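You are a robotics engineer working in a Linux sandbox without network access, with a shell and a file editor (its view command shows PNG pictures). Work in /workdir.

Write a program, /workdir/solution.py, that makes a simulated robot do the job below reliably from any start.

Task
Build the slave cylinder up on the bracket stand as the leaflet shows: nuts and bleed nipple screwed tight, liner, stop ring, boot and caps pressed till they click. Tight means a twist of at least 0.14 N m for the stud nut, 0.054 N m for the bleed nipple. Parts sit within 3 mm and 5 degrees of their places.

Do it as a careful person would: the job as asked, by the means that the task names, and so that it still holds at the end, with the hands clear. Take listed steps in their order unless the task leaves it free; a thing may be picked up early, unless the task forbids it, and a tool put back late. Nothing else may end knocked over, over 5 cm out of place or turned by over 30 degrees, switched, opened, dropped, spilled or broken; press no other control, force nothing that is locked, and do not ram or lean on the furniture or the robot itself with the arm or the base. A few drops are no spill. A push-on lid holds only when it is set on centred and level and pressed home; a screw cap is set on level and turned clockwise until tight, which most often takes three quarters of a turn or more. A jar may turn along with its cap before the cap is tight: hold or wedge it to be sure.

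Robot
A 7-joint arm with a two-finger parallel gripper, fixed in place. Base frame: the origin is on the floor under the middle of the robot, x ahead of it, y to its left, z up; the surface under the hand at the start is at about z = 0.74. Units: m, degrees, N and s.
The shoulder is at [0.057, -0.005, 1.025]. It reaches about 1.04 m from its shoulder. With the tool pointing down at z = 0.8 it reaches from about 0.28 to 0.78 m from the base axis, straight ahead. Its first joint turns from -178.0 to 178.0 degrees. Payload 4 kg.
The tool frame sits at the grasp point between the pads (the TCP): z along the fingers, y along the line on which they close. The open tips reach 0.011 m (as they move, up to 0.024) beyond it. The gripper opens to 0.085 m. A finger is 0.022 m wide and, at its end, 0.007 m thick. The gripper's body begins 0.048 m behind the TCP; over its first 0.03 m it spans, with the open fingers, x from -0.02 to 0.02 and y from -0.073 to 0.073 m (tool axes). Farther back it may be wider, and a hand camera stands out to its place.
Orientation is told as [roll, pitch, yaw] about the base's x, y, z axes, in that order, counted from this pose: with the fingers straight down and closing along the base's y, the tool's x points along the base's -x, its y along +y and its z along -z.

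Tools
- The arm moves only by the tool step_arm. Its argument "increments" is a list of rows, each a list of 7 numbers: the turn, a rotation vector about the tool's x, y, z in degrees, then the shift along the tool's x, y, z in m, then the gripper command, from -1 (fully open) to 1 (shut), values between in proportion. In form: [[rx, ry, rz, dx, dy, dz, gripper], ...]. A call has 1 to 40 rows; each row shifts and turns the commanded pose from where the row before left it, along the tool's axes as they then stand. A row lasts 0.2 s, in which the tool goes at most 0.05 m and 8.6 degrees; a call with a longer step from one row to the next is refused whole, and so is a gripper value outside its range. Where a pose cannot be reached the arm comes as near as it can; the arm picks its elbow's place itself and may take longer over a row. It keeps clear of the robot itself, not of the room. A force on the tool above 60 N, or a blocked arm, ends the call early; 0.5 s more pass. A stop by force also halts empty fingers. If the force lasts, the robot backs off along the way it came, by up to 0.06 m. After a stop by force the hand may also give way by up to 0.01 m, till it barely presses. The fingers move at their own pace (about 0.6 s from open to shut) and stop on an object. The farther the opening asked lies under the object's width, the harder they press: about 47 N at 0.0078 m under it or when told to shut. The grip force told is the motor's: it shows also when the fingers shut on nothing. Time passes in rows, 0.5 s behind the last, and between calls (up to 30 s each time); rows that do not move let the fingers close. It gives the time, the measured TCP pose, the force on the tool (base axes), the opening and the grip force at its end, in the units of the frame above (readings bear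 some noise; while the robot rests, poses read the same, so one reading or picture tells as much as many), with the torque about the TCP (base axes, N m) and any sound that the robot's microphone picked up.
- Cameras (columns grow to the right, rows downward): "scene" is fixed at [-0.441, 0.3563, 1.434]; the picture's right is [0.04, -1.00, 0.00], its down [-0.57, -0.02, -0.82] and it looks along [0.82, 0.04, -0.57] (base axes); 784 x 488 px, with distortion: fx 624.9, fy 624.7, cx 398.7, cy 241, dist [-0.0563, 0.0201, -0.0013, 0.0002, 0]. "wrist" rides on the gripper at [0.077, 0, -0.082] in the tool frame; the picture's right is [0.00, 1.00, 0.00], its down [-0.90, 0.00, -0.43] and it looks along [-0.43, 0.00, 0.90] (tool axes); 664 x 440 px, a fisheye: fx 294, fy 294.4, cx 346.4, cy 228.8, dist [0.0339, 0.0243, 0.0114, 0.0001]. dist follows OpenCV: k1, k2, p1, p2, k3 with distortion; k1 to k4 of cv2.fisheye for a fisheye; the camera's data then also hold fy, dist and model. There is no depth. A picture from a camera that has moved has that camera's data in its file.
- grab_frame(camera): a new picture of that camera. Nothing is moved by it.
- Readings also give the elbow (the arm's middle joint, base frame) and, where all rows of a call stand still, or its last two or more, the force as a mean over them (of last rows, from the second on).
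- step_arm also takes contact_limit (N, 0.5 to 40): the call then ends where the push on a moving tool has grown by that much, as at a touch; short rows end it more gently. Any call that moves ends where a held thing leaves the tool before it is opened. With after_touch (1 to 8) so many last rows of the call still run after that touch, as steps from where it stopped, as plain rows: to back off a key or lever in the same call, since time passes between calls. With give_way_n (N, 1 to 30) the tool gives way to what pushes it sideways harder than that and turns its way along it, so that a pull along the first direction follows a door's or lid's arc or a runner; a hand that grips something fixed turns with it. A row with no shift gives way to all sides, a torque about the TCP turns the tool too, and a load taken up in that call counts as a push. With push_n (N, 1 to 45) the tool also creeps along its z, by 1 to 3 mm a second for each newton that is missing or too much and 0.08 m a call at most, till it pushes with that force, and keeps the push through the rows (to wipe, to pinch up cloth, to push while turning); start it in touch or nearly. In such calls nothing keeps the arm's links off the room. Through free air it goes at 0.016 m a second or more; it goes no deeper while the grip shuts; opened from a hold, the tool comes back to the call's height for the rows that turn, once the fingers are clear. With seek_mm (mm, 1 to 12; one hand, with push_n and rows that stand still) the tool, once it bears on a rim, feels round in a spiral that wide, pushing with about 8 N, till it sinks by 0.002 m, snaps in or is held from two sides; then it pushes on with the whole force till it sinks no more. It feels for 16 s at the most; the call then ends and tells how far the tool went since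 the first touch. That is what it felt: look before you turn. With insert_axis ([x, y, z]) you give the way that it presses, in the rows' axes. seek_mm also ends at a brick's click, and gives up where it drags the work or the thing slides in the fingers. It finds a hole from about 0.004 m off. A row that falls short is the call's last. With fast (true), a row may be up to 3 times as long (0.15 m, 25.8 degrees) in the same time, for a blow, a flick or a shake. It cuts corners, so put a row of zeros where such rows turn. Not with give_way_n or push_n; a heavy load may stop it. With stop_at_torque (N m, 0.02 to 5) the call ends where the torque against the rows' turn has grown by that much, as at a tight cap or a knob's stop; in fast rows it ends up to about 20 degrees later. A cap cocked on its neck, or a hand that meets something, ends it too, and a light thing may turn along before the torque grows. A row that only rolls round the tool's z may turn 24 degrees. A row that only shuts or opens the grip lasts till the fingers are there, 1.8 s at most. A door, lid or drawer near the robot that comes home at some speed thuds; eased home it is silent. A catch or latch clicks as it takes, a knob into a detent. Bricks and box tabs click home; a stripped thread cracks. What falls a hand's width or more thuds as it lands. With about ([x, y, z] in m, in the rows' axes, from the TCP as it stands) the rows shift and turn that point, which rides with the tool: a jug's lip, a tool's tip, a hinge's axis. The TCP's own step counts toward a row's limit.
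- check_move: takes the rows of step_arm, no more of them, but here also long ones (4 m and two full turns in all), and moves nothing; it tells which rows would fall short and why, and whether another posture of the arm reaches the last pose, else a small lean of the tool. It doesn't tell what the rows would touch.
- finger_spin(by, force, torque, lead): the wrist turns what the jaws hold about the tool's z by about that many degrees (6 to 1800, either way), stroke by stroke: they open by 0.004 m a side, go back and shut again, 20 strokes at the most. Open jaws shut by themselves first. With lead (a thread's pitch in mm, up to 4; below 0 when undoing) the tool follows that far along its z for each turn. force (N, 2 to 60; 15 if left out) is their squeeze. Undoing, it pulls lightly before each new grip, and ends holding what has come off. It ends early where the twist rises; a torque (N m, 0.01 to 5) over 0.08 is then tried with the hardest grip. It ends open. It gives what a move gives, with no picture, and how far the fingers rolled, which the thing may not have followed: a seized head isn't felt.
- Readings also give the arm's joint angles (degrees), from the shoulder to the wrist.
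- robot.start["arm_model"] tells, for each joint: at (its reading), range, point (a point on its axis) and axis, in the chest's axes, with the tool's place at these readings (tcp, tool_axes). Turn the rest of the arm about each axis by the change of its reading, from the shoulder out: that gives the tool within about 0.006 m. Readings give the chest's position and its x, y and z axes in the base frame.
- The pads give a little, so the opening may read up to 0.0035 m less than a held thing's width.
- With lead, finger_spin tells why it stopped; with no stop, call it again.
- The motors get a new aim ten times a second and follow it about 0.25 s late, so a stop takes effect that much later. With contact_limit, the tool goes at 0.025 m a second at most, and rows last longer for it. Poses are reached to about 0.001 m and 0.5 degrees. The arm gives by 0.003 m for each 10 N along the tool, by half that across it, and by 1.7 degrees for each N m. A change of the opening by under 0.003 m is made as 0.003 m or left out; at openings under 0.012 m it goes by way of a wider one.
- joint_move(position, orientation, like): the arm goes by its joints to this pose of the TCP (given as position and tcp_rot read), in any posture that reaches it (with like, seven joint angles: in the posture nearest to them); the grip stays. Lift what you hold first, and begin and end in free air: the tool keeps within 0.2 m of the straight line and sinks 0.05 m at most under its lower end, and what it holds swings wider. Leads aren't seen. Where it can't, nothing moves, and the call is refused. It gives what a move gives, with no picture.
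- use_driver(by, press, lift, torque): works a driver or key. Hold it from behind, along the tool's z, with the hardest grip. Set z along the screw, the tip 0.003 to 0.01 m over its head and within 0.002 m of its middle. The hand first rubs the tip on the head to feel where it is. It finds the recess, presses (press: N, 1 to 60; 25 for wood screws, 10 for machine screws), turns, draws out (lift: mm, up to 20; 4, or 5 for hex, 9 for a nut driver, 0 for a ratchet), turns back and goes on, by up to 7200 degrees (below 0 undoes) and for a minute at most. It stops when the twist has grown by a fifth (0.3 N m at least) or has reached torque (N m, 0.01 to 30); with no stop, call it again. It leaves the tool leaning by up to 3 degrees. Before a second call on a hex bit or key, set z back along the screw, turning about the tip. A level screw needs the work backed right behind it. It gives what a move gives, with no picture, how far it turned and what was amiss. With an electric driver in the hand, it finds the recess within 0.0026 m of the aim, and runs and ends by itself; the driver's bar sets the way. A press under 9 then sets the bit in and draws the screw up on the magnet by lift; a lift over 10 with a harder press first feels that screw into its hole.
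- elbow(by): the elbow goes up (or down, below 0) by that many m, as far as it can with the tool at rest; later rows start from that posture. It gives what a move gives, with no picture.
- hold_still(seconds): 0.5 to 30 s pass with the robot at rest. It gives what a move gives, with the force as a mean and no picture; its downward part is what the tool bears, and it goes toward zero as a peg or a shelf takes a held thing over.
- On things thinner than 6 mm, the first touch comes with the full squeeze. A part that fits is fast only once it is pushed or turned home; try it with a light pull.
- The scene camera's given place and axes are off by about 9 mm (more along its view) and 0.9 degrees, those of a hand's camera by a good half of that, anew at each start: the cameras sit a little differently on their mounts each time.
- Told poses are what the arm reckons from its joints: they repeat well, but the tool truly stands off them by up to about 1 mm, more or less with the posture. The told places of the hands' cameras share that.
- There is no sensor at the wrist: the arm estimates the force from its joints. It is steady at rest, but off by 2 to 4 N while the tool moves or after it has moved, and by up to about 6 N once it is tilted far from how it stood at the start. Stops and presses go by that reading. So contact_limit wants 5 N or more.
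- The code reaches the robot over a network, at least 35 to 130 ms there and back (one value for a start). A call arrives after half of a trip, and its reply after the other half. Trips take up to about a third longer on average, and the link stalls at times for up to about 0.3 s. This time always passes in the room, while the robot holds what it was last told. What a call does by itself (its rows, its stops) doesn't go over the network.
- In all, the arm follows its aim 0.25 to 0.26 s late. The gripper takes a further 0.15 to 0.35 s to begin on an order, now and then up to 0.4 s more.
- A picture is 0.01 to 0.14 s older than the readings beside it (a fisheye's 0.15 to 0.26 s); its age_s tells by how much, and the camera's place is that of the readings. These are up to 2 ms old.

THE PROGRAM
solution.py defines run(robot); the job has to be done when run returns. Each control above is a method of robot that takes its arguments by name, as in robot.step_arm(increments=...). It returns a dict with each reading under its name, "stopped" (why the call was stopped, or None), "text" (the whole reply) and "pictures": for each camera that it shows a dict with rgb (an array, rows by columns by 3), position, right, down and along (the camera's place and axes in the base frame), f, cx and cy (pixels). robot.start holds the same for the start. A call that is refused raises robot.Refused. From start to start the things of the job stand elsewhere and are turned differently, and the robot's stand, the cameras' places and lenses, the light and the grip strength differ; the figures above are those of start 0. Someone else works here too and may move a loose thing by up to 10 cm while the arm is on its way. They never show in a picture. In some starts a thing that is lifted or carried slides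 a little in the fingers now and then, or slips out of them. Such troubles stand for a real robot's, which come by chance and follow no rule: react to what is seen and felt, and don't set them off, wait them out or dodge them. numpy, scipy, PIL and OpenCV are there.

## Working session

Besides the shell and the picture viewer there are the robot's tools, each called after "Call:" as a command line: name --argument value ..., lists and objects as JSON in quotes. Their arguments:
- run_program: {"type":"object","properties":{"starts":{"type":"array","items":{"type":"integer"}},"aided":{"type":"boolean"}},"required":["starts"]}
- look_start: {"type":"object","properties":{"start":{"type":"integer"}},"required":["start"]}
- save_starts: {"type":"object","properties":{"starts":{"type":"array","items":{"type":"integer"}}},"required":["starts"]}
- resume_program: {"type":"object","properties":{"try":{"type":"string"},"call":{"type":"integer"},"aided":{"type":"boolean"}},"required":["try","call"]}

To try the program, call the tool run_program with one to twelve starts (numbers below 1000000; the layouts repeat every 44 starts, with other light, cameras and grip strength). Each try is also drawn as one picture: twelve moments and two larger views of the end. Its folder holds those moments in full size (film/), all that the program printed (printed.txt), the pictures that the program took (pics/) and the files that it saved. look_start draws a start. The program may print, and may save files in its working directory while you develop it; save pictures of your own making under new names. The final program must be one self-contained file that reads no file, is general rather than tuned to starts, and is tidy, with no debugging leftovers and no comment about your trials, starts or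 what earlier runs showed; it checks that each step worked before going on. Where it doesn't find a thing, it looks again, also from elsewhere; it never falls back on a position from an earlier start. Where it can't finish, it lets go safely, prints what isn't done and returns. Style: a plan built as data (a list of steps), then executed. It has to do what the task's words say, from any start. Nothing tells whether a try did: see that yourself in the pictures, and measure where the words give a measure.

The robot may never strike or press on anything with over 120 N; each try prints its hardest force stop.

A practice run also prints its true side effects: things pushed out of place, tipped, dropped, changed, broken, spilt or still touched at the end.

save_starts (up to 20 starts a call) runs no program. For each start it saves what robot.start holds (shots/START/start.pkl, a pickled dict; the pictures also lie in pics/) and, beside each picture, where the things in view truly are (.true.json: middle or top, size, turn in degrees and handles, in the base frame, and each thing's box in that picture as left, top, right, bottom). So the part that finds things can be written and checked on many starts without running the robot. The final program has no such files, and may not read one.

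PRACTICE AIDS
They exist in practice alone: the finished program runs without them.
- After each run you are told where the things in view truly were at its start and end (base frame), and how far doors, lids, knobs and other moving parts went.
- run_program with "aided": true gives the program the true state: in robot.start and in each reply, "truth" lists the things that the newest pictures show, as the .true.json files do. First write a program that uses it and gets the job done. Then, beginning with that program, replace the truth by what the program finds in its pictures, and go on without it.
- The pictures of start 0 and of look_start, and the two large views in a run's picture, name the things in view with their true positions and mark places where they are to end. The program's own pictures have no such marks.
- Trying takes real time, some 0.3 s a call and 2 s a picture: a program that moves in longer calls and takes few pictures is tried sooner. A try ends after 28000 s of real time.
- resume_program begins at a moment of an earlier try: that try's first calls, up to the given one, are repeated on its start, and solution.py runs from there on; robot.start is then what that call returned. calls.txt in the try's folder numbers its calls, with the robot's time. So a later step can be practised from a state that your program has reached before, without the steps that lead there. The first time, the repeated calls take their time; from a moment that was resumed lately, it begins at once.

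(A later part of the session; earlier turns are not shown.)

View /workdir/pics/t.png

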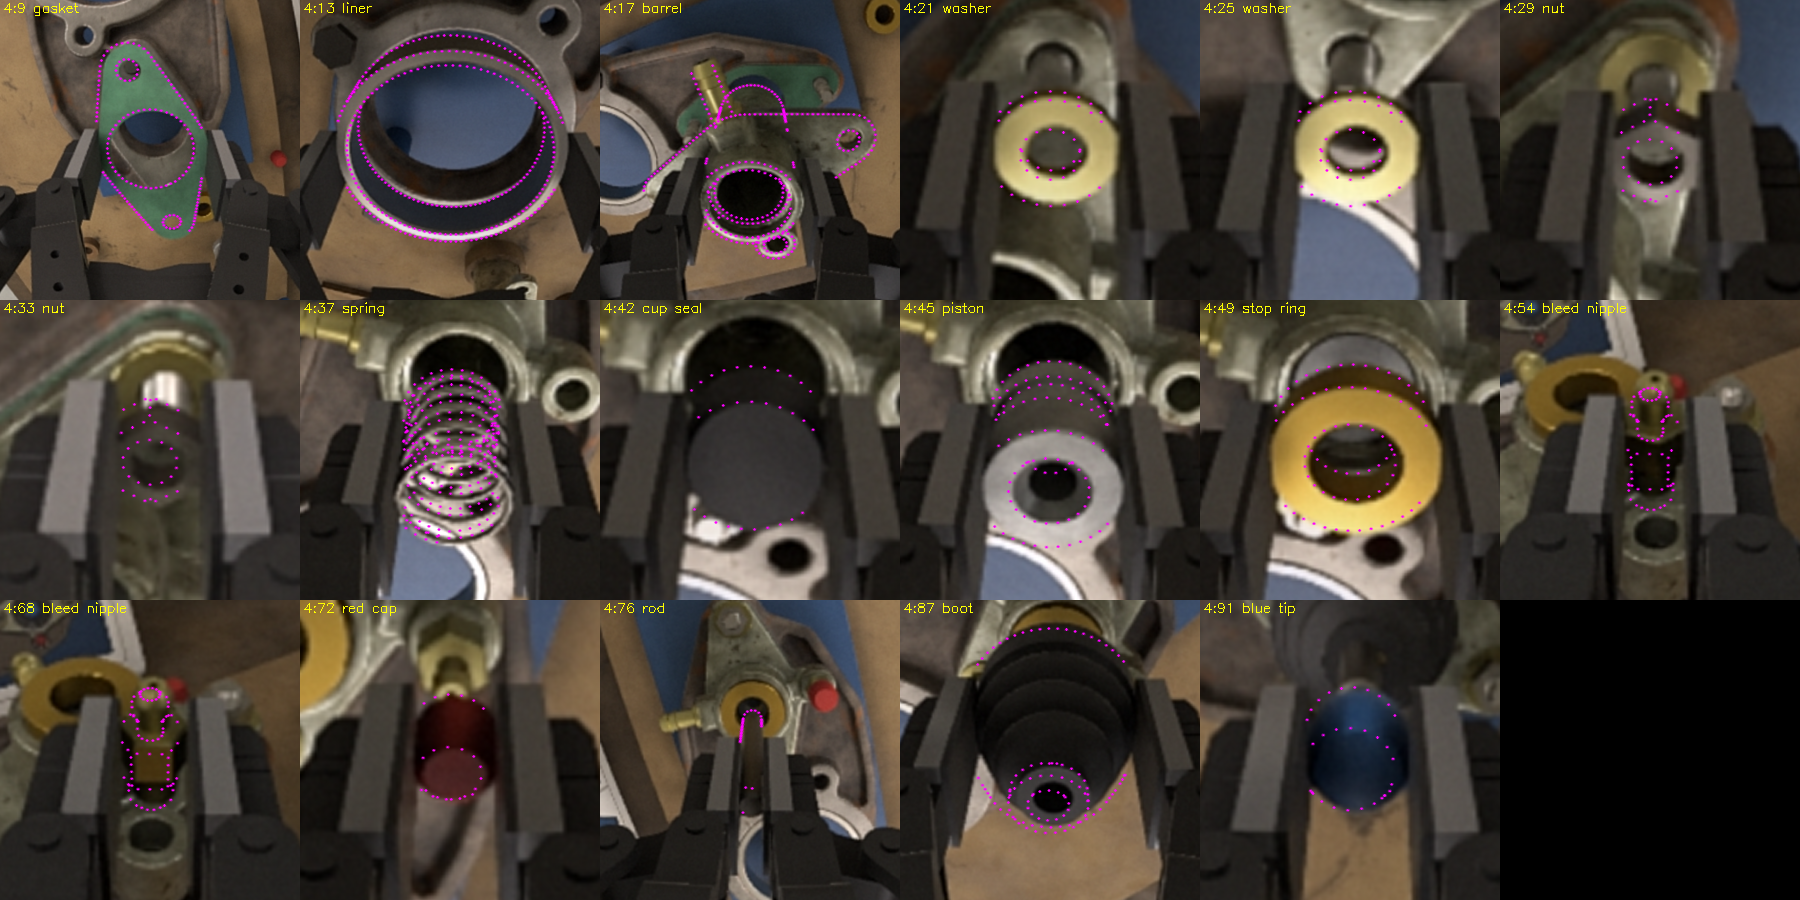

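```bash
cd /workdir; wc -l src/*.py; cat src/a_geom.py src/b_arm.py src/c_view.py
```

```text
   94 src/a_geom.py
  140 src/b_arm.py
  185 src/c_view.py
   99 src/d_board.py
   89 src/e_shape.py
  124 src/f_room.py
  103 src/g_find.py
   90 src/h_kinds.py
  249 src/i_cell.py
  130 src/j_grasp.py
  306 src/k_work.py
   67 src/l_plan.py
 1676 total
"""Builds the slave cylinder up on its bracket stand, in the order of the leaflet.

Lengths are in mm, angles in degrees, places in the robot's base frame unless said otherwise.
The job board's frame has x along the board to the right, y away from the robot and z up.
"""
import functools
import itertools
import math
from dataclasses import dataclass, field

import cv2
import numpy as np
from scipy.spatial.transform import Rotation

X, Y, Z = np.eye(3)


class Trouble(Exception):
    """A step did not go as it should."""


# ---------------------------------------------------------------- geometry

def vec(*values):
    return np.array(values, float)


def norm(v):
    return np.linalg.norm(v, axis=-1)


def unit(v):
    return v / (norm(v)[..., None] + 1e-12)


def angle(a, b):
    return math.degrees(math.acos(np.clip(unit(a) @ unit(b), -1, 1)))


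def wrap(degrees, period=360):
    return (degrees + period / 2) % period - period / 2


def turn(rotvec):
    """The rotation matrix of a rotation vector in degrees."""
    return cv2.Rodrigues(np.radians(np.asarray(rotvec, float)))[0]


def heading(degrees):
    return vec(math.cos(math.radians(degrees)), math.sin(math.radians(degrees)), 0)


def bearing(v):
    return math.degrees(math.atan2(v[1], v[0]))


def axes(z, x):
    """The rotation with this z axis whose x axis is nearest to x."""
    z = unit(z)
    x = unit(x - z * (x @ z))
    return np.column_stack([x, np.cross(z, x), z])


class Pose:
    """A place t and a rotation R; called on points, it takes them out of its own frame."""

    def __init__(self, t=(0, 0, 0), R=np.eye(3)):
        self.t, self.R = np.array(t, float), R
        self.x, self.y, self.z = R.T

    def __call__(self, points):
        return np.asarray(points, float) @ self.R.T + self.t

    def __mul__(self, other):
        return Pose(self(other.t), self.R @ other.R)

    def __add__(self, shift):
        return Pose(self.t + shift, self.R)

    def local(self, points):
        return (points - self.t) @ self.R

    def inverse(self):
        return Pose(-self.t @ self.R, self.R.T)

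    def nudged(self, step):
        """Shifted by step[:3] and turned about its own origin by step[3:], both in outer axes."""
        return Pose(self.t + step[:3], turn(step[3:]) @ self.R)

    def turned(self, rotvec, about):
        R = turn(rotvec)
        return Pose(about + R @ (self.t - about), R @ self.R)


# ---------------------------------------------------------------- arm and hand

SHOULDER = vec(60, 0, 1024.8)
UPPER_ARM, FOREARM, WRIST_TO_TCP = 420.8, 314.3, 309.5
JOINT_LIMITS = vec(172, 122, 172, 141, 172, 114, 172)
FINGERS_DOWN = np.diag([-1., 1, -1])
WIDE = 85.


def tip_reach(gap):
    """How far the finger tips stand beyond the TCP at this opening."""
    return 57.15 * math.sqrt(1 - (gap / 114.3 - .1028) ** 2) - 33.2


def joint_angles(pose, swivel=0.):
    """The joint angles for a tool pose, the elbow that far from its top place; None out of reach."""
    wrist = pose.t - WRIST_TO_TCP * pose.z - SHOULDER
    span = norm(wrist)
    bend = (span ** 2 - UPPER_ARM ** 2 - FOREARM ** 2) / (2 * UPPER_ARM * FOREARM)
    if not -1 < bend < .95:
        return None
    along = wrist / span
    up = turn(along * swivel) @ unit(Z - along * along[2])
    lift = math.acos((UPPER_ARM ** 2 + span ** 2 - FOREARM ** 2) / (2 * UPPER_ARM * span))
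    upper = along * math.cos(lift) + up * math.sin(lift)
    side = 1 if upper[:2] @ along[:2] > 0 else -1
    q = [bearing(side * upper), side * angle(upper, Z)]
    R = turn(Z * q[0]) @ turn(Y * q[1])
    for link in (wrist - UPPER_ARM * upper, pose.z):
        q += [-bearing(link @ R), angle(link @ R, Z)]
        R = R @ turn(-Z * q[-2]) @ turn(Y * q[-1])
    q = vec(*q, -bearing(-pose.x @ R))
    return q if (abs(q) < JOINT_LIMITS).all() else None


def posture(pose):
    """The joint angles for a pose with the elbow as high as the joints allow, or None."""
    for swivel in (0, 15, -15, 30, -30):
        q = joint_angles(pose, swivel)
        if q is not None:
            return q
    return None


def tool_pose(q):
    """The tool pose at these joint angles."""
    R, t = np.eye(3), SHOULDER
    for roll, bend, length in zip(q[0:6:2] * (1, -1, -1), q[1:6:2], (UPPER_ARM, FOREARM, WRIST_TO_TCP)):
        R = R @ turn(Z * roll) @ turn(Y * bend)
        t = t + length * R[:, 2]
    return Pose(t, R @ turn(Z * (180 - q[6])))


def hand_blocks(gap):
    """The hand at this opening, as convex blocks of 8 corners each, in the tool frame."""
    tip, inner = tip_reach(gap), gap / 2

    def block(front, back):
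        return vec(*[(x, y, z) for z, x0, x1, y0, y1 in (front, back) for x in (x0, x1) for y in (y0, y1)])

    finger = [block((tip, -11, 11, inner, inner + 7), (tip - 38, -11, 11, inner, inner + 7)),
              block((tip - 12, -8, 8, inner + 7, inner + 10), (tip - 38, -8, 8, inner + 7, inner + 14)),
              block((tip - 37, -18, 18, inner + 1, inner + 15), (tip - 52, -19, 19, inner - 4, inner + 32)),
              block((tip - 50, -19, 19, inner - 4, inner + 32), (-72, -20, 20, 8, 66 + inner / 6))]
    return finger + [b * (1, -1, 1) for b in finger] + [
        block((-48, -20, 20, -20, 20), (-78, -20, 20, -40, 40)),
        block((-78, -38, 38, -68, 68), (-140, -42, 42, -45, 45)),
        block((-70, 58, 100, -24, 24), (-125, 30, 115, -24, 24)),
        block((-140, -75, 75, -50, 50), (-360, -55, 55, -55, 55))]


def grip_order(gap):
    return float(np.clip(1 - 2 * gap / WIDE, -1, 1))


class Arm:
    """Moves the robot and keeps its last readings, the pose it was sent to and the opening asked."""

    def __init__(self, robot):
        self.robot, self.clicked = robot, False
        self.read(robot.start)
        self.aim, self.opening = self.pose, self.gap

    def read(self, reply):
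        self.reply = reply
        R = Rotation.from_euler('xyz', reply['tcp_rot'], degrees=True).as_matrix() @ FINGERS_DOWN
        self.pose = Pose(vec(*reply['position']) * 1000, R)
        self.joints = vec(*reply['joint angles'])
        self.force = vec(*reply['ft_force'])
        self.gap, self.squeeze = reply['finger_gap'] * 1000, reply['grasp_force']
        self.stopped = reply['stopped'] or ''
        self.clicked |= any(sound in (reply.get('heard') or '') for sound in ('snap', 'click'))

    def rows(self, start, goal, opening, step=48., degrees=8.4):
        """The rows of a straight move."""
        spin = Rotation.from_matrix(start.R.T @ goal.R).as_rotvec(degrees=True)
        if norm(spin[:2]) < 1e-3 and norm(goal.t - start.t) < 1:
            degrees = 23.9
        count = max(1, math.ceil(max(norm(goal.t - start.t) / step, norm(spin) / degrees)))
        shift = (goal.t - start.t) / count / 1000
        return [[*(spin / count).tolist(), *(shift @ start.R @ turn(spin * k / count)).tolist(), grip_order(opening)]
                for k in range(count)]

    def move(self, *goals, step=48., still=0, **options):
        """Goes through the goals in turn: a pose is a straight move, a number an opening of the jaws."""
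        rows, at = [], self.aim
        for goal in goals:
            if isinstance(goal, Pose):
                rows += self.rows(at, goal, self.opening, step)
                at = goal
            else:
                self.opening = goal
                rows += self.rows(at, at, goal)
        rows += self.rows(at, at, self.opening) * still
        for first in range(0, len(rows), 40):
            self.read(self.robot.step_arm(increments=rows[first:first + 40], **options))
            if self.stopped:
                at = self.pose
                break
        self.aim = at
        return not self.stopped

    def swing(self, goal, joints=None, halvings=3):
        """Goes to a pose by the joints, which also puts the elbow back on top; in halves where the way is refused."""
        joints = posture(goal) if joints is None else joints
        if joints is None or halvings < 0:
            raise Trouble('a pose is out of reach')
        rpy = Rotation.from_matrix(goal.R @ FINGERS_DOWN).as_euler('xyz', degrees=True)
        try:
            self.read(self.robot.joint_move(position=(goal.t / 1000).tolist(), orientation=rpy.tolist(), like=joints.tolist()))
        except self.robot.Refused:
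            half = (self.joints + joints) / 2
            return self.swing(tool_pose(half), half, halvings - 1) and self.swing(goal, joints, halvings - 1)
        self.aim = self.pose if self.stopped else goal
        return not self.stopped

    def picture(self):
        return self.robot.grab_frame(camera='wrist')['pictures']['wrist']


# ---------------------------------------------------------------- pictures

class View:
    """A picture of the hand's fisheye camera; mount corrects the camera's told place."""

    def __init__(self, picture, tool, gap, mount):
        self.rgb = np.asarray(picture['rgb'], np.float32)
        self.focal, self.centre = vec(picture['f'], picture['fy']), vec(picture['cx'], picture['cy'])
        self.bend = np.r_[picture['dist'][::-1], 1]
        u, _, vt = np.linalg.svd(vec(picture['right'], picture['down'], picture['along']).T)
        self.told = Pose(vec(*picture['position']) * 1000, u @ vt)
        self.tool, self.gap = tool, gap
        self.board, self.wood = None, 0
        self.remount(mount)

    def remount(self, mount):
        self.pose = self.told * mount
        hand = np.zeros(self.rgb.shape[:2], np.uint8)
        for block in hand_blocks(self.gap)[:-2]:
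            cv2.fillConvexPoly(hand, cv2.convexHull(self.project(self.tool(block)).round().astype(np.int32)), 1)
        rows, columns = np.indices(hand.shape)
        hand[np.hypot(columns - self.centre[0], rows - self.centre[1]) > 1.15 * self.focal[0]] = 1
        hand[[0, -1]] = hand[:, [0, -1]] = 1
        self.free = cv2.dilate(hand, np.ones((5, 5))) == 0

    def project(self, points, pose=None):
        seen = (pose or self.pose).local(points)
        radius = np.hypot(seen[..., 0], seen[..., 1]) + 1e-9
        off_axis = np.minimum(np.arctan2(radius, seen[..., 2]), 1.7)
        scale = off_axis * np.polyval(self.bend, off_axis ** 2) / radius
        return seen[..., :2] * scale[..., None] * self.focal + self.centre

    def ray(self, pixels):
        flat = (pixels - self.centre) / self.focal
        radius = off_axis = norm(flat)
        for _ in range(10):
            off_axis = radius / np.polyval(self.bend, off_axis ** 2)
        seen = np.concatenate([unit(flat) * np.sin(off_axis)[..., None], np.cos(off_axis)[..., None]], -1)
        return seen @ self.pose.R.T

    def on_level(self, pixels, height):
        ray = self.ray(pixels)
        return self.pose.t + ray * ((height - self.pose.t[2]) / np.minimum(ray[..., 2], -.05))[..., None]

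    def shows(self, pixels):
        index = np.clip(pixels.round(), 0, vec(*self.free.shape[::-1]) - 1).astype(int)
        return self.free[index[..., 1], index[..., 0]]

    def sees(self, points):
        """Which of these places are in the picture and hidden neither by the hand nor by the board."""
        seen = self.shows(self.project(points))
        if self.board:
            local, eye = self.board.local(points), self.board.local(self.pose.t)
            x, y, _ = np.moveaxis(local + (eye - local) * (local[..., 2:] / (local[..., 2:] - eye[2])), -1, 0)
            seen &= (local[..., 2] > -1) | (x < BOARD[0]) | (x > BOARD[1]) | (y < BOARD[2]) | (y > BOARD[3])
        return seen

    @property
    def tones(self):
        """Redness, blueness and brightness as logarithms, counted from the colour of the board."""
        red, green, blue = np.log(cv2.GaussianBlur(self.rgb, (0, 0), .8) + 3).transpose(2, 0, 1)
        return np.dstack([red - green, blue - green, green]) - np.float32(self.wood)

    def evidence(self):
        """For eight directions, how strongly each pixel speaks for or against an edge there, in hundredths."""
        smooth = cv2.GaussianBlur(np.sqrt(self.rgb + 12), (0, 0), .7)
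        gx, gy = cv2.Sobel(smooth, -1, 1, 0), cv2.Sobel(smooth, -1, 0, 1)
        xx, yy, xy = (cv2.GaussianBlur((a * b).sum(2), (0, 0), .6) for a, b in ((gx, gx), (gy, gy), (gx, gy)))
        across, strength = np.arctan2(2 * xy, xx - yy) / 2, np.sqrt(np.hypot(xx - yy, 2 * xy))
        pixels, step = np.dstack(np.indices(xx.shape)[::-1]), np.dstack([np.cos(across), np.sin(across)])
        crest = strength >= np.maximum(self.sample(pixels + step, strength), self.sample(pixels - step, strength))
        value = crest * np.clip(np.log(strength / np.median(strength[self.free]) / 1.4 + 1e-6), 0, 1.7)
        maps = (value * (abs(wrap(np.degrees(across) - 22.5 * k, 180)) < 22) for k in range(8))
        cross = cv2.getStructuringElement(cv2.MORPH_CROSS, (3, 3))
        return np.array([np.maximum(100 * m, 85 * cv2.dilate(m, cross)) - 50 for m in maps], np.int8)

    def support(self, points, tangents, shifts=np.zeros((1, 3))):
        """The summed evidence for these edges after each of the shifts, and the number of edge points in sight."""
        seen = self.sees(points)
        if not seen.any():
            return np.zeros(len(shifts)), 0
        points, tangents = points[seen], tangents[seen]
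        pixels, middle = self.project(points), points.mean(0)
        along = self.project(points + .1 * tangents) - pixels
        direction = np.round(np.arctan2(along[:, 0], -along[:, 1]) * 8 / np.pi).astype(int) % 8
        moved = (pixels + (self.project(middle + shifts) - self.project(middle))[:, None]).round().astype(int)
        _, height, width = self.evidence.shape
        values = self.evidence.take((direction * height + moved[..., 1]) * width + moved[..., 0], mode='clip')
        return values.sum(1) / 100, len(points)

    def sample(self, pixels, image=None):
        """The picture's values at a two-dimensional array of pixel places."""
        image = self.rgb if image is None else image
        return cv2.remap(image, pixels.astype(np.float32), None, cv2.INTER_CUBIC, borderMode=cv2.BORDER_REPLICATE)

    def across(self, points, tangents, reach):
        """Colour profiles across model edges, in half pixels out to reach on both sides."""
        pixels = self.project(points)
        along = unit(self.project(points + .1 * tangents) - pixels)
        normals = along[:, ::-1] * (1, -1)
        line = pixels[:, None] + normals[:, None] * np.arange(-reach, reach + .1, .5)[:, None]
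        return pixels, normals, sum(self.sample(line + k * along[:, None]) for k in (-1, 0, 1)) / 3

    def edges(self, points, tangents, reach):
        """Finds the picture's edges near model edge points: which were found, where, and their normals."""
        pixels, normals, profiles = self.across(points, tangents, reach + 1)
        slope = norm(profiles[:, 2:] - profiles[:, :-2])
        offsets = np.arange(-reach - .5, reach + .6, .5)
        best = (slope * np.exp(-.5 * (offsets / reach) ** 2))[:, 1:-1].argmax(1) + 1
        before, peak, after = (slope[np.arange(len(best)), best + k] for k in (-1, 0, 1))
        offset = offsets[best] + .25 * (before - after) / np.minimum(before - 2 * peak + after, -1e-6)
        found = (peak >= before) & (peak >= after) & (peak > 4) & self.sees(points)
        return found, (pixels + normals * offset[:, None])[found], normals[found]


def circle(centre, radius, count=40):
    """Points and tangents of a level circle."""
    a = np.arange(count) * 2 * np.pi / count
    return centre + radius * np.c_[np.cos(a), np.sin(a), 0 * a], np.c_[-np.sin(a), np.cos(a), 0 * a]


def line(start, end, count):
    share = (np.arange(count)[:, None] + .5) / count
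    return start + share * (end - start), np.tile(unit(end - start), (count, 1))


def joined(edges):
    return tuple(np.vstack(column) for column in zip(*edges))


def slab_edges(x0, x1, y0, y1, top, foot, eye, count):
    """The outline of a flat box: the foot of the sides that face the eye, the top of the others."""
    corners = vec((x0, y0, 0), (x1, y0, 0), (x1, y1, 0), (x0, y1, 0))
    facing = (eye[1] < y0, eye[0] > x1, eye[1] > y1, eye[0] < x0)
    return [line(corners[k] + Z * level, corners[(k + 1) % 4] + Z * level, count // (1 + k % 2))
            for k, level in enumerate(np.where(facing, foot, top))]


def solve(residuals, size, scale, spread):
    """One robust Gauss-Newton step; spread is how far each unknown may be expected to move."""
    base = residuals(np.zeros(size))
    slopes = np.array([(residuals(.01 * e) - base) / .01 for e in np.eye(size)]).T
    step = np.zeros(size)
    for _ in range(10):
        weights = 1 / (1 + ((base + slopes @ step) / scale) ** 2)
        step = -np.linalg.solve(slopes.T @ (slopes * weights[:, None]) + np.diag(1 / spread ** 2),
                                slopes.T @ (weights * base))
    return step


def fit_pose(views, outline, pose, freedom, reaches=(4, 2, 2)):
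    """Moves a pose along the rows of freedom(pose) till outline(eye), in its frame, lies on the pictures' edges."""
    for reach in reaches:
        ways, matches = freedom(pose), []
        for view in views:
            points, tangents = outline(pose.local(view.pose.t))
            found, pixels, normals = view.edges(pose(points), tangents @ pose.R.T, reach)
            matches.append((view, points[found], pixels, normals))

        def residuals(step):
            moved = pose.nudged(step @ ways)
            return np.concatenate([((v.project(moved(p)) - px) * n).sum(1) for v, p, px, n in matches])

        pose = pose.nudged(solve(residuals, len(ways), reach / 5, np.full(len(ways), 3.)) @ ways)
    return pose


def match(views, outline, pose):
    """The share of the outline in view that has an edge of the pictures within a pixel."""
    hits = total = 0
    for view in views:
        points, tangents = outline(pose.local(view.pose.t))
        pixels = view.project(pose(points))
        found, edge, _ = view.edges(pose(points), tangents @ pose.R.T, 3)
        hits += (norm(edge - pixels[found]) < .9).sum()
        total += view.shows(pixels).sum()
    return hits / max(total, 15)


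def moves(*which):
    """A freedom of so many of: shifts along x, y, z (0, 1, 2) and turns about them (3, 4, 5)."""
    return lambda pose: np.eye(6)[list(which)]
```

```bash
cd /workdir; cat src/d_board.py src/e_shape.py src/f_room.py
```

```text
# ---------------------------------------------------------------- board and stand

BOARD_LEVEL, BOARD_THICKNESS = 752., 12.
BOARD = (-369.8, 429., -225., 94.3)
STAND_BASE, STAND_BASE_TOP, BRACKET_TOP = (-99.1, 158.8, -70.8, 63.9), 10.8, 68.2
BIG_BORE, SMALL_BORE = vec(-25.4, -3.4, BRACKET_TOP), vec(85.6, -3.4, BRACKET_TOP)
STUDS, STUD_TOP = (42., -38.), 90.


def board_edges(eye):
    return joined(slab_edges(*BOARD, 0, 0, eye, 70))


def base_edges(eye):
    return joined(slab_edges(*STAND_BASE, STAND_BASE_TOP, 0, eye, 36))


def stand_edges(eye):
    return joined([base_edges(eye), circle(BIG_BORE, 40.55, 48), circle(BIG_BORE, 50.4, 48),
                   circle(SMALL_BORE, 19.4, 48)])


def grid(box, pixel):
    x, y = np.meshgrid(np.arange(box[0], box[1], pixel), np.arange(box[2], box[3], pixel))
    return np.dstack([x, y, 0. * x])


def plan_view(view, image, places):
    """An image of the view, read at a grid of places; 0 where they are hidden."""
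    pixels = view.project(places)
    shown = view.shows(pixels)
    return (view.sample(pixels, image).T * shown.T).T, shown


def locate_stand(view):
    """The rough pose of the stand from its blue base, and the share of that base which shows blue."""
    red, green, blue = cv2.GaussianBlur(view.rgb, (0, 0), 1).transpose(2, 0, 1) + 4
    is_blue = ((blue > 1.28 * red) & (blue > 1.08 * green)).astype(np.float32)
    x0, x1, y0, y1 = STAND_BASE
    size, best = (round((x1 - x0) / 3), round((y1 - y0) / 3)), (-1, None)
    for yaw in range(0, 180, 3):
        frame = Pose((*view.pose.t[:2], BOARD_LEVEL + STAND_BASE_TOP), turn(Z * yaw))
        seen, _ = plan_view(view, is_blue, frame(grid((-600, 600, -600, 600), 3)))
        inside, around = (cv2.boxFilter(seen, -1, (size[0] + k, size[1] + k), normalize=False) for k in (0, 12))
        score = inside / (size[0] * size[1]) - (around - inside) / (12 * (size[0] + size[1] + 12))
        row, column = np.unravel_index(score.argmax(), score.shape)
        if score.max() > best[0]:
            best = score.max(), Pose(frame((3 * column - 600, 3 * row - 600, -STAND_BASE_TOP)), frame.R)
    share, middle = best
    if middle.y[:2] @ middle.t[:2] < 0:
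        middle = middle * Pose(R=turn(Z * 180))
    return middle * Pose((-(x0 + x1) / 2, -(y0 + y1) / 2, 0)), share


def wood_colour(views, board):
    readings = [plan_view(view, view.tones + view.wood, board(grid(BOARD, 8))) for view in views]
    return np.median(np.vstack([tones[shown] for tones, shown in readings]), 0)


def sought(view, outline, pose, reach):
    """The pose shifted to where the view speaks most for the outline, and fitted there."""
    points, tangents = outline(pose.local(view.pose.t))
    points, tangents = pose(points), tangents @ pose.R.T
    shift = max(grid((-reach, reach + 1, -reach, reach + 1), 2.5).reshape(-1, 3),
                key=lambda shift: view.support(points + shift, tangents)[0][0])
    return fit_pose([view], outline, pose + shift, moves(0, 1, 2, 5), (6, 4, 3))


def calibrate(views, mount, board, stand):
    """Fits the camera's mount together with the poses of board and stand to the edges in all views.

    It begins with the stand alone, sought in each view by itself. With board None, the board is taken to lie under it.
    """
    def varied(step):
        flat = vec(0, 0, step[12], 0, 0, 0)
        return (mount * Pose(step[:3], turn(step[3:6] / 4)),
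                (board or stand).nudged(flat + vec(*step[6:8], 0, 0, 0, step[8] / 4)),
                stand.nudged(flat + vec(*step[9:11], 0, 0, 0, step[11] / 4)))

    for reach in (0, 0, 9, 6, 4, 3, 2, 2):
        matches = []
        for (number, view), (body, outline) in itertools.product(enumerate(views), ((2, stand_edges), (1, board_edges))[:1 + bool(reach)]):
            pose = varied(np.zeros(13))[body] if reach else sought(view, outline, stand, 35)
            points, tangents = outline(pose.local(view.pose.t))
            found, pixels, normals = view.edges(pose(points), tangents @ pose.R.T, reach or 2)
            matches.append((number, body, points[found], pixels, normals))

        def residuals(step):
            poses = varied(step)
            eyes = [view.told * poses[0] + slip for view, slip in zip(views, step[13:].reshape(-1, 3))]
            return np.concatenate([((views[k].project(poses[body](p), eyes[k]) - px) * n).sum(1)
                                   for k, body, p, px, n in matches])

        spread = np.r_[np.full(3, 5.), np.full(3, 2.), np.full(6, 10.), 1, np.full(3 * len(views), .15)]
        mount, fitted, stand = varied(solve(residuals, len(spread), reach / 6 or 2, spread))
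        board = fitted if reach else board
        for view in views:
            view.remount(mount)
    return mount, board, stand
# ---------------------------------------------------------------- shapes of the parts

def polygon(corners, spacing=2.):
    corners = vec(*corners)
    return joined([line(a, b, max(1, round(norm(b - a) / spacing))) for a, b in zip(corners, np.roll(corners, -1, 0))])


def hexagon(width, foot, top):
    """The edges of a hexagonal prism with flats toward y."""
    corners = [heading(a) * width / math.sqrt(3) for a in range(0, 360, 60)]
    return joined([polygon(corners + Z * level) for level in (foot, top)]
                  + [line(c + Z * foot, c + Z * top, round((top - foot) / 2)) for c in corners])


def flange(level):
    """The outline of the two-bolt flange with its holes."""
    rounds = [circle(Z * level, 25.3, 90)[0]] + [circle(vec(x, 0, level), 11.5, 30)[0] for x in STUDS]
    hull = cv2.convexHull(np.vstack(rounds)[:, :2].astype(np.float32))[:, 0]
    return joined([polygon([(x, y, level) for x, y in hull])] + [circle(vec(x, 0, level), 4.6, 14) for x in STUDS])


def helix(radius, heights):
    """A wire that rises by the given heights, a turn to each."""
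    turns = np.arange(0, len(heights) - 1, 1 / 30)
    a = 2 * np.pi * turns
    points = np.c_[radius * np.cos(a), radius * np.sin(a), np.interp(turns, range(len(heights)), heights)]
    return points, unit(np.gradient(points, axis=0))


class Shape:
    """A body whose section (radius, height above its foot) is turned about z, with further edge lines.

    Its frame lies on the axis at half its height. Core is a stretch (radius, from, to) that hides
    what is behind it without showing edges; wire is the radius of the lines, where they are wires.
    """

    def __init__(self, height, section=(), lines=None, core=None, wire=0.):
        self.height, self.wire = height, wire
        middle = vec(0, height / 2)
        self.lines = (lines[0] - Z * height / 2, lines[1]) if lines else (np.zeros((0, 3)),) * 2
        corners = vec(*section).reshape(-1, 2) - middle
        self.radius = max([*corners[:, 0], *norm(self.lines[0][:, :2])]) + wire
        solid = np.zeros((round(height * 4) + 9, round(self.radius * 4) + 9), np.uint8)
        for outline in [corners] * bool(section) + ([vec((0, core[1]), core[:2], core[::2], (0, core[2])) - middle] if core else []):
            cv2.fillPoly(solid, [(4 * (outline + middle + (0, 1))).round().astype(np.int32)], 1)
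        self.solid = cv2.erode(solid, np.ones((3, 3))) > 0
        along = unit(np.roll(corners, -1, 0) - corners)
        normals = along[:, ::-1] * (1, -1)
        rims, sides = [np.zeros((0, 7))], [np.zeros((0, 4))]
        for k, (corner, following) in enumerate(zip(corners, np.roll(corners, -1, 0))):
            if corner[0] > 0:
                count = max(14, round(corner[0] * 3))
                rims.append([(*corner, a, *normals[k - 1], *normals[k]) for a in np.arange(count) * 2 * np.pi / count])
            count = round(abs(following[1] - corner[1]) / 1.8)
            if normals[k, 0] > 0 and count:
                sides.append([(*point, *normals[k]) for point in line(corner, following, count)[0]])
        self.rims, self.sides = np.vstack(rims).T, np.vstack(sides).T
        r, h, a = self.rims[:3]
        self.hull = np.vstack([np.c_[r * np.cos(a), r * np.sin(a), h], self.lines[0] * (1 + wire / self.radius), -Z * height / 2])

    def outline(self, eye):
        """The points and tangents of the edges that show from eye."""
        distance, toward = norm(eye[:2]) + 1e-6, math.atan2(eye[1], eye[0])
        r, h, a, r1, h1, r2, h2 = self.rims
        out, up = distance * np.cos(a - toward) - r, eye[2] - h
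        first, second = r1 * out + h1 * up > 0, r2 * out + h2 * up > 0
        shown = (first != second) | (first & (r1 * r2 + h1 * h2 < .75))
        r, h, a = r[shown], h[shown], a[shown]
        edges = [(np.c_[r * np.cos(a), r * np.sin(a), h], np.c_[-np.sin(a), np.cos(a), 0 * a])]
        r, h, out, up = self.sides
        cosine = (r - up * (eye[2] - h) / out) / distance
        r, h, out, up, cosine = (column[abs(cosine) < 1] for column in (r, h, out, up, cosine))
        for a in (toward + np.arccos(cosine), toward - np.arccos(cosine)):
            edges.append((np.c_[r * np.cos(a), r * np.sin(a), h], np.c_[-up * np.cos(a), -up * np.sin(a), out]))
        points, tangents = self.lines
        aside = self.wire * unit(np.cross(tangents, eye - points))
        edges += [(points + aside, tangents), (points - aside, tangents)][:1 + bool(self.wire)]
        points, tangents = joined(edges)
        shown = ~self.hides(points, eye, np.geomspace(.8, 1.5 * self.radius + self.height / 2, 14))
        return points[shown], tangents[shown]

    def hides(self, points, eye, distances):
        """Which points have the body in their line of sight, at any of these distances from them."""
        way = points[:, None] + unit(eye - points)[:, None] * distances[:, None]
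        rows = np.clip(4 * way[..., 2] + 2 * self.height + 4.5, 0, len(self.solid) - 1).astype(int)
        columns = np.minimum(4 * norm(way[..., :2]) + .5, self.solid.shape[1] - 1).astype(int)
        return self.solid[rows, columns].any(1)


# ---------------------------------------------------------------- room for the hand

def prism(frame, x, y, top, radius=0., half_x=0., half_y=0., slope=0.):
    """An upright obstacle with a rounded box for its plan; with slope, its top rises from the table along y."""
    return (*frame((x, y, top)), *unit(frame.x[:2]), radius, half_x, half_y, slope)


def slab(frame, x0, x1, y0, y1, top):
    return prism(frame, (x0 + x1) / 2, (y0 + y1) / 2, top, 0, (x1 - x0) / 2, (y1 - y0) / 2)


def distances(points, prisms):
    """How far each point lies beside and above each prism."""
    x, y, top, cos, sin, radius, half_x, half_y, slope = np.asarray(prisms, np.float32).T[:, :, None]
    px, py, pz = np.asarray(points, np.float32).reshape(-1, 3).T
    along, across = (px - x) * cos + (py - y) * sin, (py - y) * cos - (px - x) * sin
    a, b = abs(along) - half_x, abs(across) - half_y
    beside = np.hypot(np.maximum(a, 0), np.maximum(b, 0)) + np.minimum(np.maximum(a, b), 0) - radius
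    above = pz - top
    if slope.any():
        on_slope = (pz - BOARD_LEVEL + BOARD_THICKNESS - slope * (across + half_y)) / np.hypot(1, slope)
        above = np.where(slope > 0, np.maximum(above, on_slope), above)
    return beside, above


@functools.lru_cache(60)
def hand_balls(gap):
    """Points on the hand's faces, and the margin that each needs for the spaces between them."""
    points, margins = [], []
    for number, block in enumerate(hand_blocks(gap)):
        spacing, margin = (3.5, 0) if number in (0, 1, 4, 5) else (7, 1) if number < 9 else (14, 6)
        cube = block.reshape(2, 2, 2, 3)
        counts = [math.ceil(norm(np.diff(cube, axis=k)).max() / spacing) + 1 for k in range(3)]
        shares = np.stack(np.meshgrid(*(np.linspace(0, 1, n) for n in counts)), -1).reshape(-1, 3)
        shares = shares[((shares == 0) | (shares == 1)).any(1)]
        points.append(np.einsum('na,nb,nc,abcd->nd', *(np.c_[1 - s, s] for s in shares.T), cube))
        margins.append(np.full(len(shares), margin))
    return np.vstack(points), np.concatenate(margins)


def nearness(tool, gap, prisms, load, reach):
    """For the hand's points and the prisms within reach of them: how far each point is beside and above each prism.

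    load is what the hand holds, as points in the tool frame.
    """
    points, margins = hand_balls(round(gap))
    if load is not None:
        points, margins = np.vstack([points, load]), np.r_[margins, np.ones(len(load))]
    points, prisms = tool(points), np.asarray(prisms)
    for low, high in ((-np.inf, 20), (20, 125), (125, np.inf)):
        near = points[:, 2] - margins < BOARD_LEVEL + high + reach
        if near.any():
            middle = points[near].mean(0)
            around = distances(middle, prisms)[0][:, 0] < norm(points[near] - middle).max() + margins.max() + reach
            group = prisms[around & (prisms[:, 2] > BOARD_LEVEL + low) & (prisms[:, 2] <= BOARD_LEVEL + high)]
            if len(group):
                yield np.array(distances(points[near], group)) - margins[near]


def clearance(tool, gap, prisms, load=None, enough=25.):
    """The least distance of the hand from the prisms."""
    return min([enough] + [pair.max(0).min() for pair in nearness(tool, gap, prisms, load, enough)])


def lift_needed(tool, gap, prisms, load=None, margin=.9):
    """How far the hand has to go up to clear the prisms by this margin."""
    return max([0] + [((margin - above) * (beside < margin)).max() for beside, above in nearness(tool, gap, prisms, load, margin)])


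def between(start, end, share):
    spin = Rotation.from_matrix(end.R @ start.R.T).as_rotvec(degrees=True)
    return start.nudged(share * np.r_[end.t - start.t, spin])


def raised(pose, height):
    """The pose lifted to at least this height, and drawn toward or away from the shoulder to stay in reach."""
    lifted = pose + Z * max(0, height - pose.t[2])
    outward = unit((pose.t - WRIST_TO_TCP * pose.z - SHOULDER) * (1, 1, 0))
    for shift in (0, -15, 15, -30, 30, -50, 50, -75, 75, -110, 110):
        if posture(lifted + outward * shift) is not None:
            return lifted + outward * shift
    return None


def board_prisms(board):
    """The bench, the wall beside it, the board and the holders on it, and the spanner."""
    return [slab(board, -900, 900, -900, 900, -BOARD_THICKNESS), slab(board, 660, 900, -900, 900, 900),
            slab(board, *BOARD, 0),
            *(prism(board, x, 35, 7.7, 0, 4.5, 29) for x in (-333, -277)), prism(board, -305, 35, 7.7, 0, 28, 10),
            *(prism(board, x, y, 7.7, 6) for x in (-315, -265) for y in (-65, -120)),
            prism(board, -185, -80, 25, 24), prism(board, -240, -180, 25, 18), prism(board, -240, -180, 121, 10, 35),
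            prism(board, 219, -110, 10, 11), prism(board, 219, 43, 12, 7.5), prism(board, 355, 45, 15, 11)]


def stand_prisms(stand):
    """The stand with its bracket, bolt heads and studs."""
    return [slab(stand, *STAND_BASE, STAND_BASE_TOP), prism(stand, *BIG_BORE, 51),
            prism(stand, 52, -3, BRACKET_TOP, 54, 39), prism(stand, -77, 20, 74, 14), prism(stand, -2, 50, 74, 14),
            *(prism(stand, SMALL_BORE[0] + x, SMALL_BORE[1], STUD_TOP, 4) for x in STUDS)]


def locate_leaflet(views, board):
    """The prism of the leaflet, which leans back from a foot line behind the board."""
    box, pixel = (-560, 620, 90, 300), 3
    table, white, shown = board(grid(box, pixel) - Z * BOARD_THICKNESS), 0, 0
    for view in views:
        colours, seen = plan_view(view, view.tones, table)
        white, shown = white + seen * ((colours[..., 1] > .15) & (colours[..., 1] + colours[..., 2] > .1)), shown + seen
    sheet = cv2.morphologyEx((white > .6 * shown).astype(np.uint8), cv2.MORPH_CLOSE, np.ones((5, 9)))
    count, labels, stats, _ = cv2.connectedComponentsWithStats(sheet)
    if count < 2:
        return slab(board, -560, 620, 300, 500, 240)
    sheet = labels == 1 + stats[1:, cv2.CC_STAT_AREA].argmax()
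    columns = np.flatnonzero(sheet.any(0))
    front = np.c_[columns, sheet.argmax(0)[columns]] * pixel + box[::2]
    best = None
    for yaw in np.arange(-30, 30.1, .5):
        along, across = (front @ turn(Z * yaw)[:2, :2]).T
        foot = np.percentile(across, 5)
        on_line = abs(across - foot) < 4
        if best is None or on_line.sum() > best[0]:
            best = on_line.sum(), yaw, foot, along[across < foot + 25]
    _, yaw, foot, along = best
    return prism(board * Pose(R=turn(Z * yaw)), (along.min() + along.max()) / 2, foot + 97, 240, 0, np.ptp(along) / 2 + 12, 100, 1.5)
```

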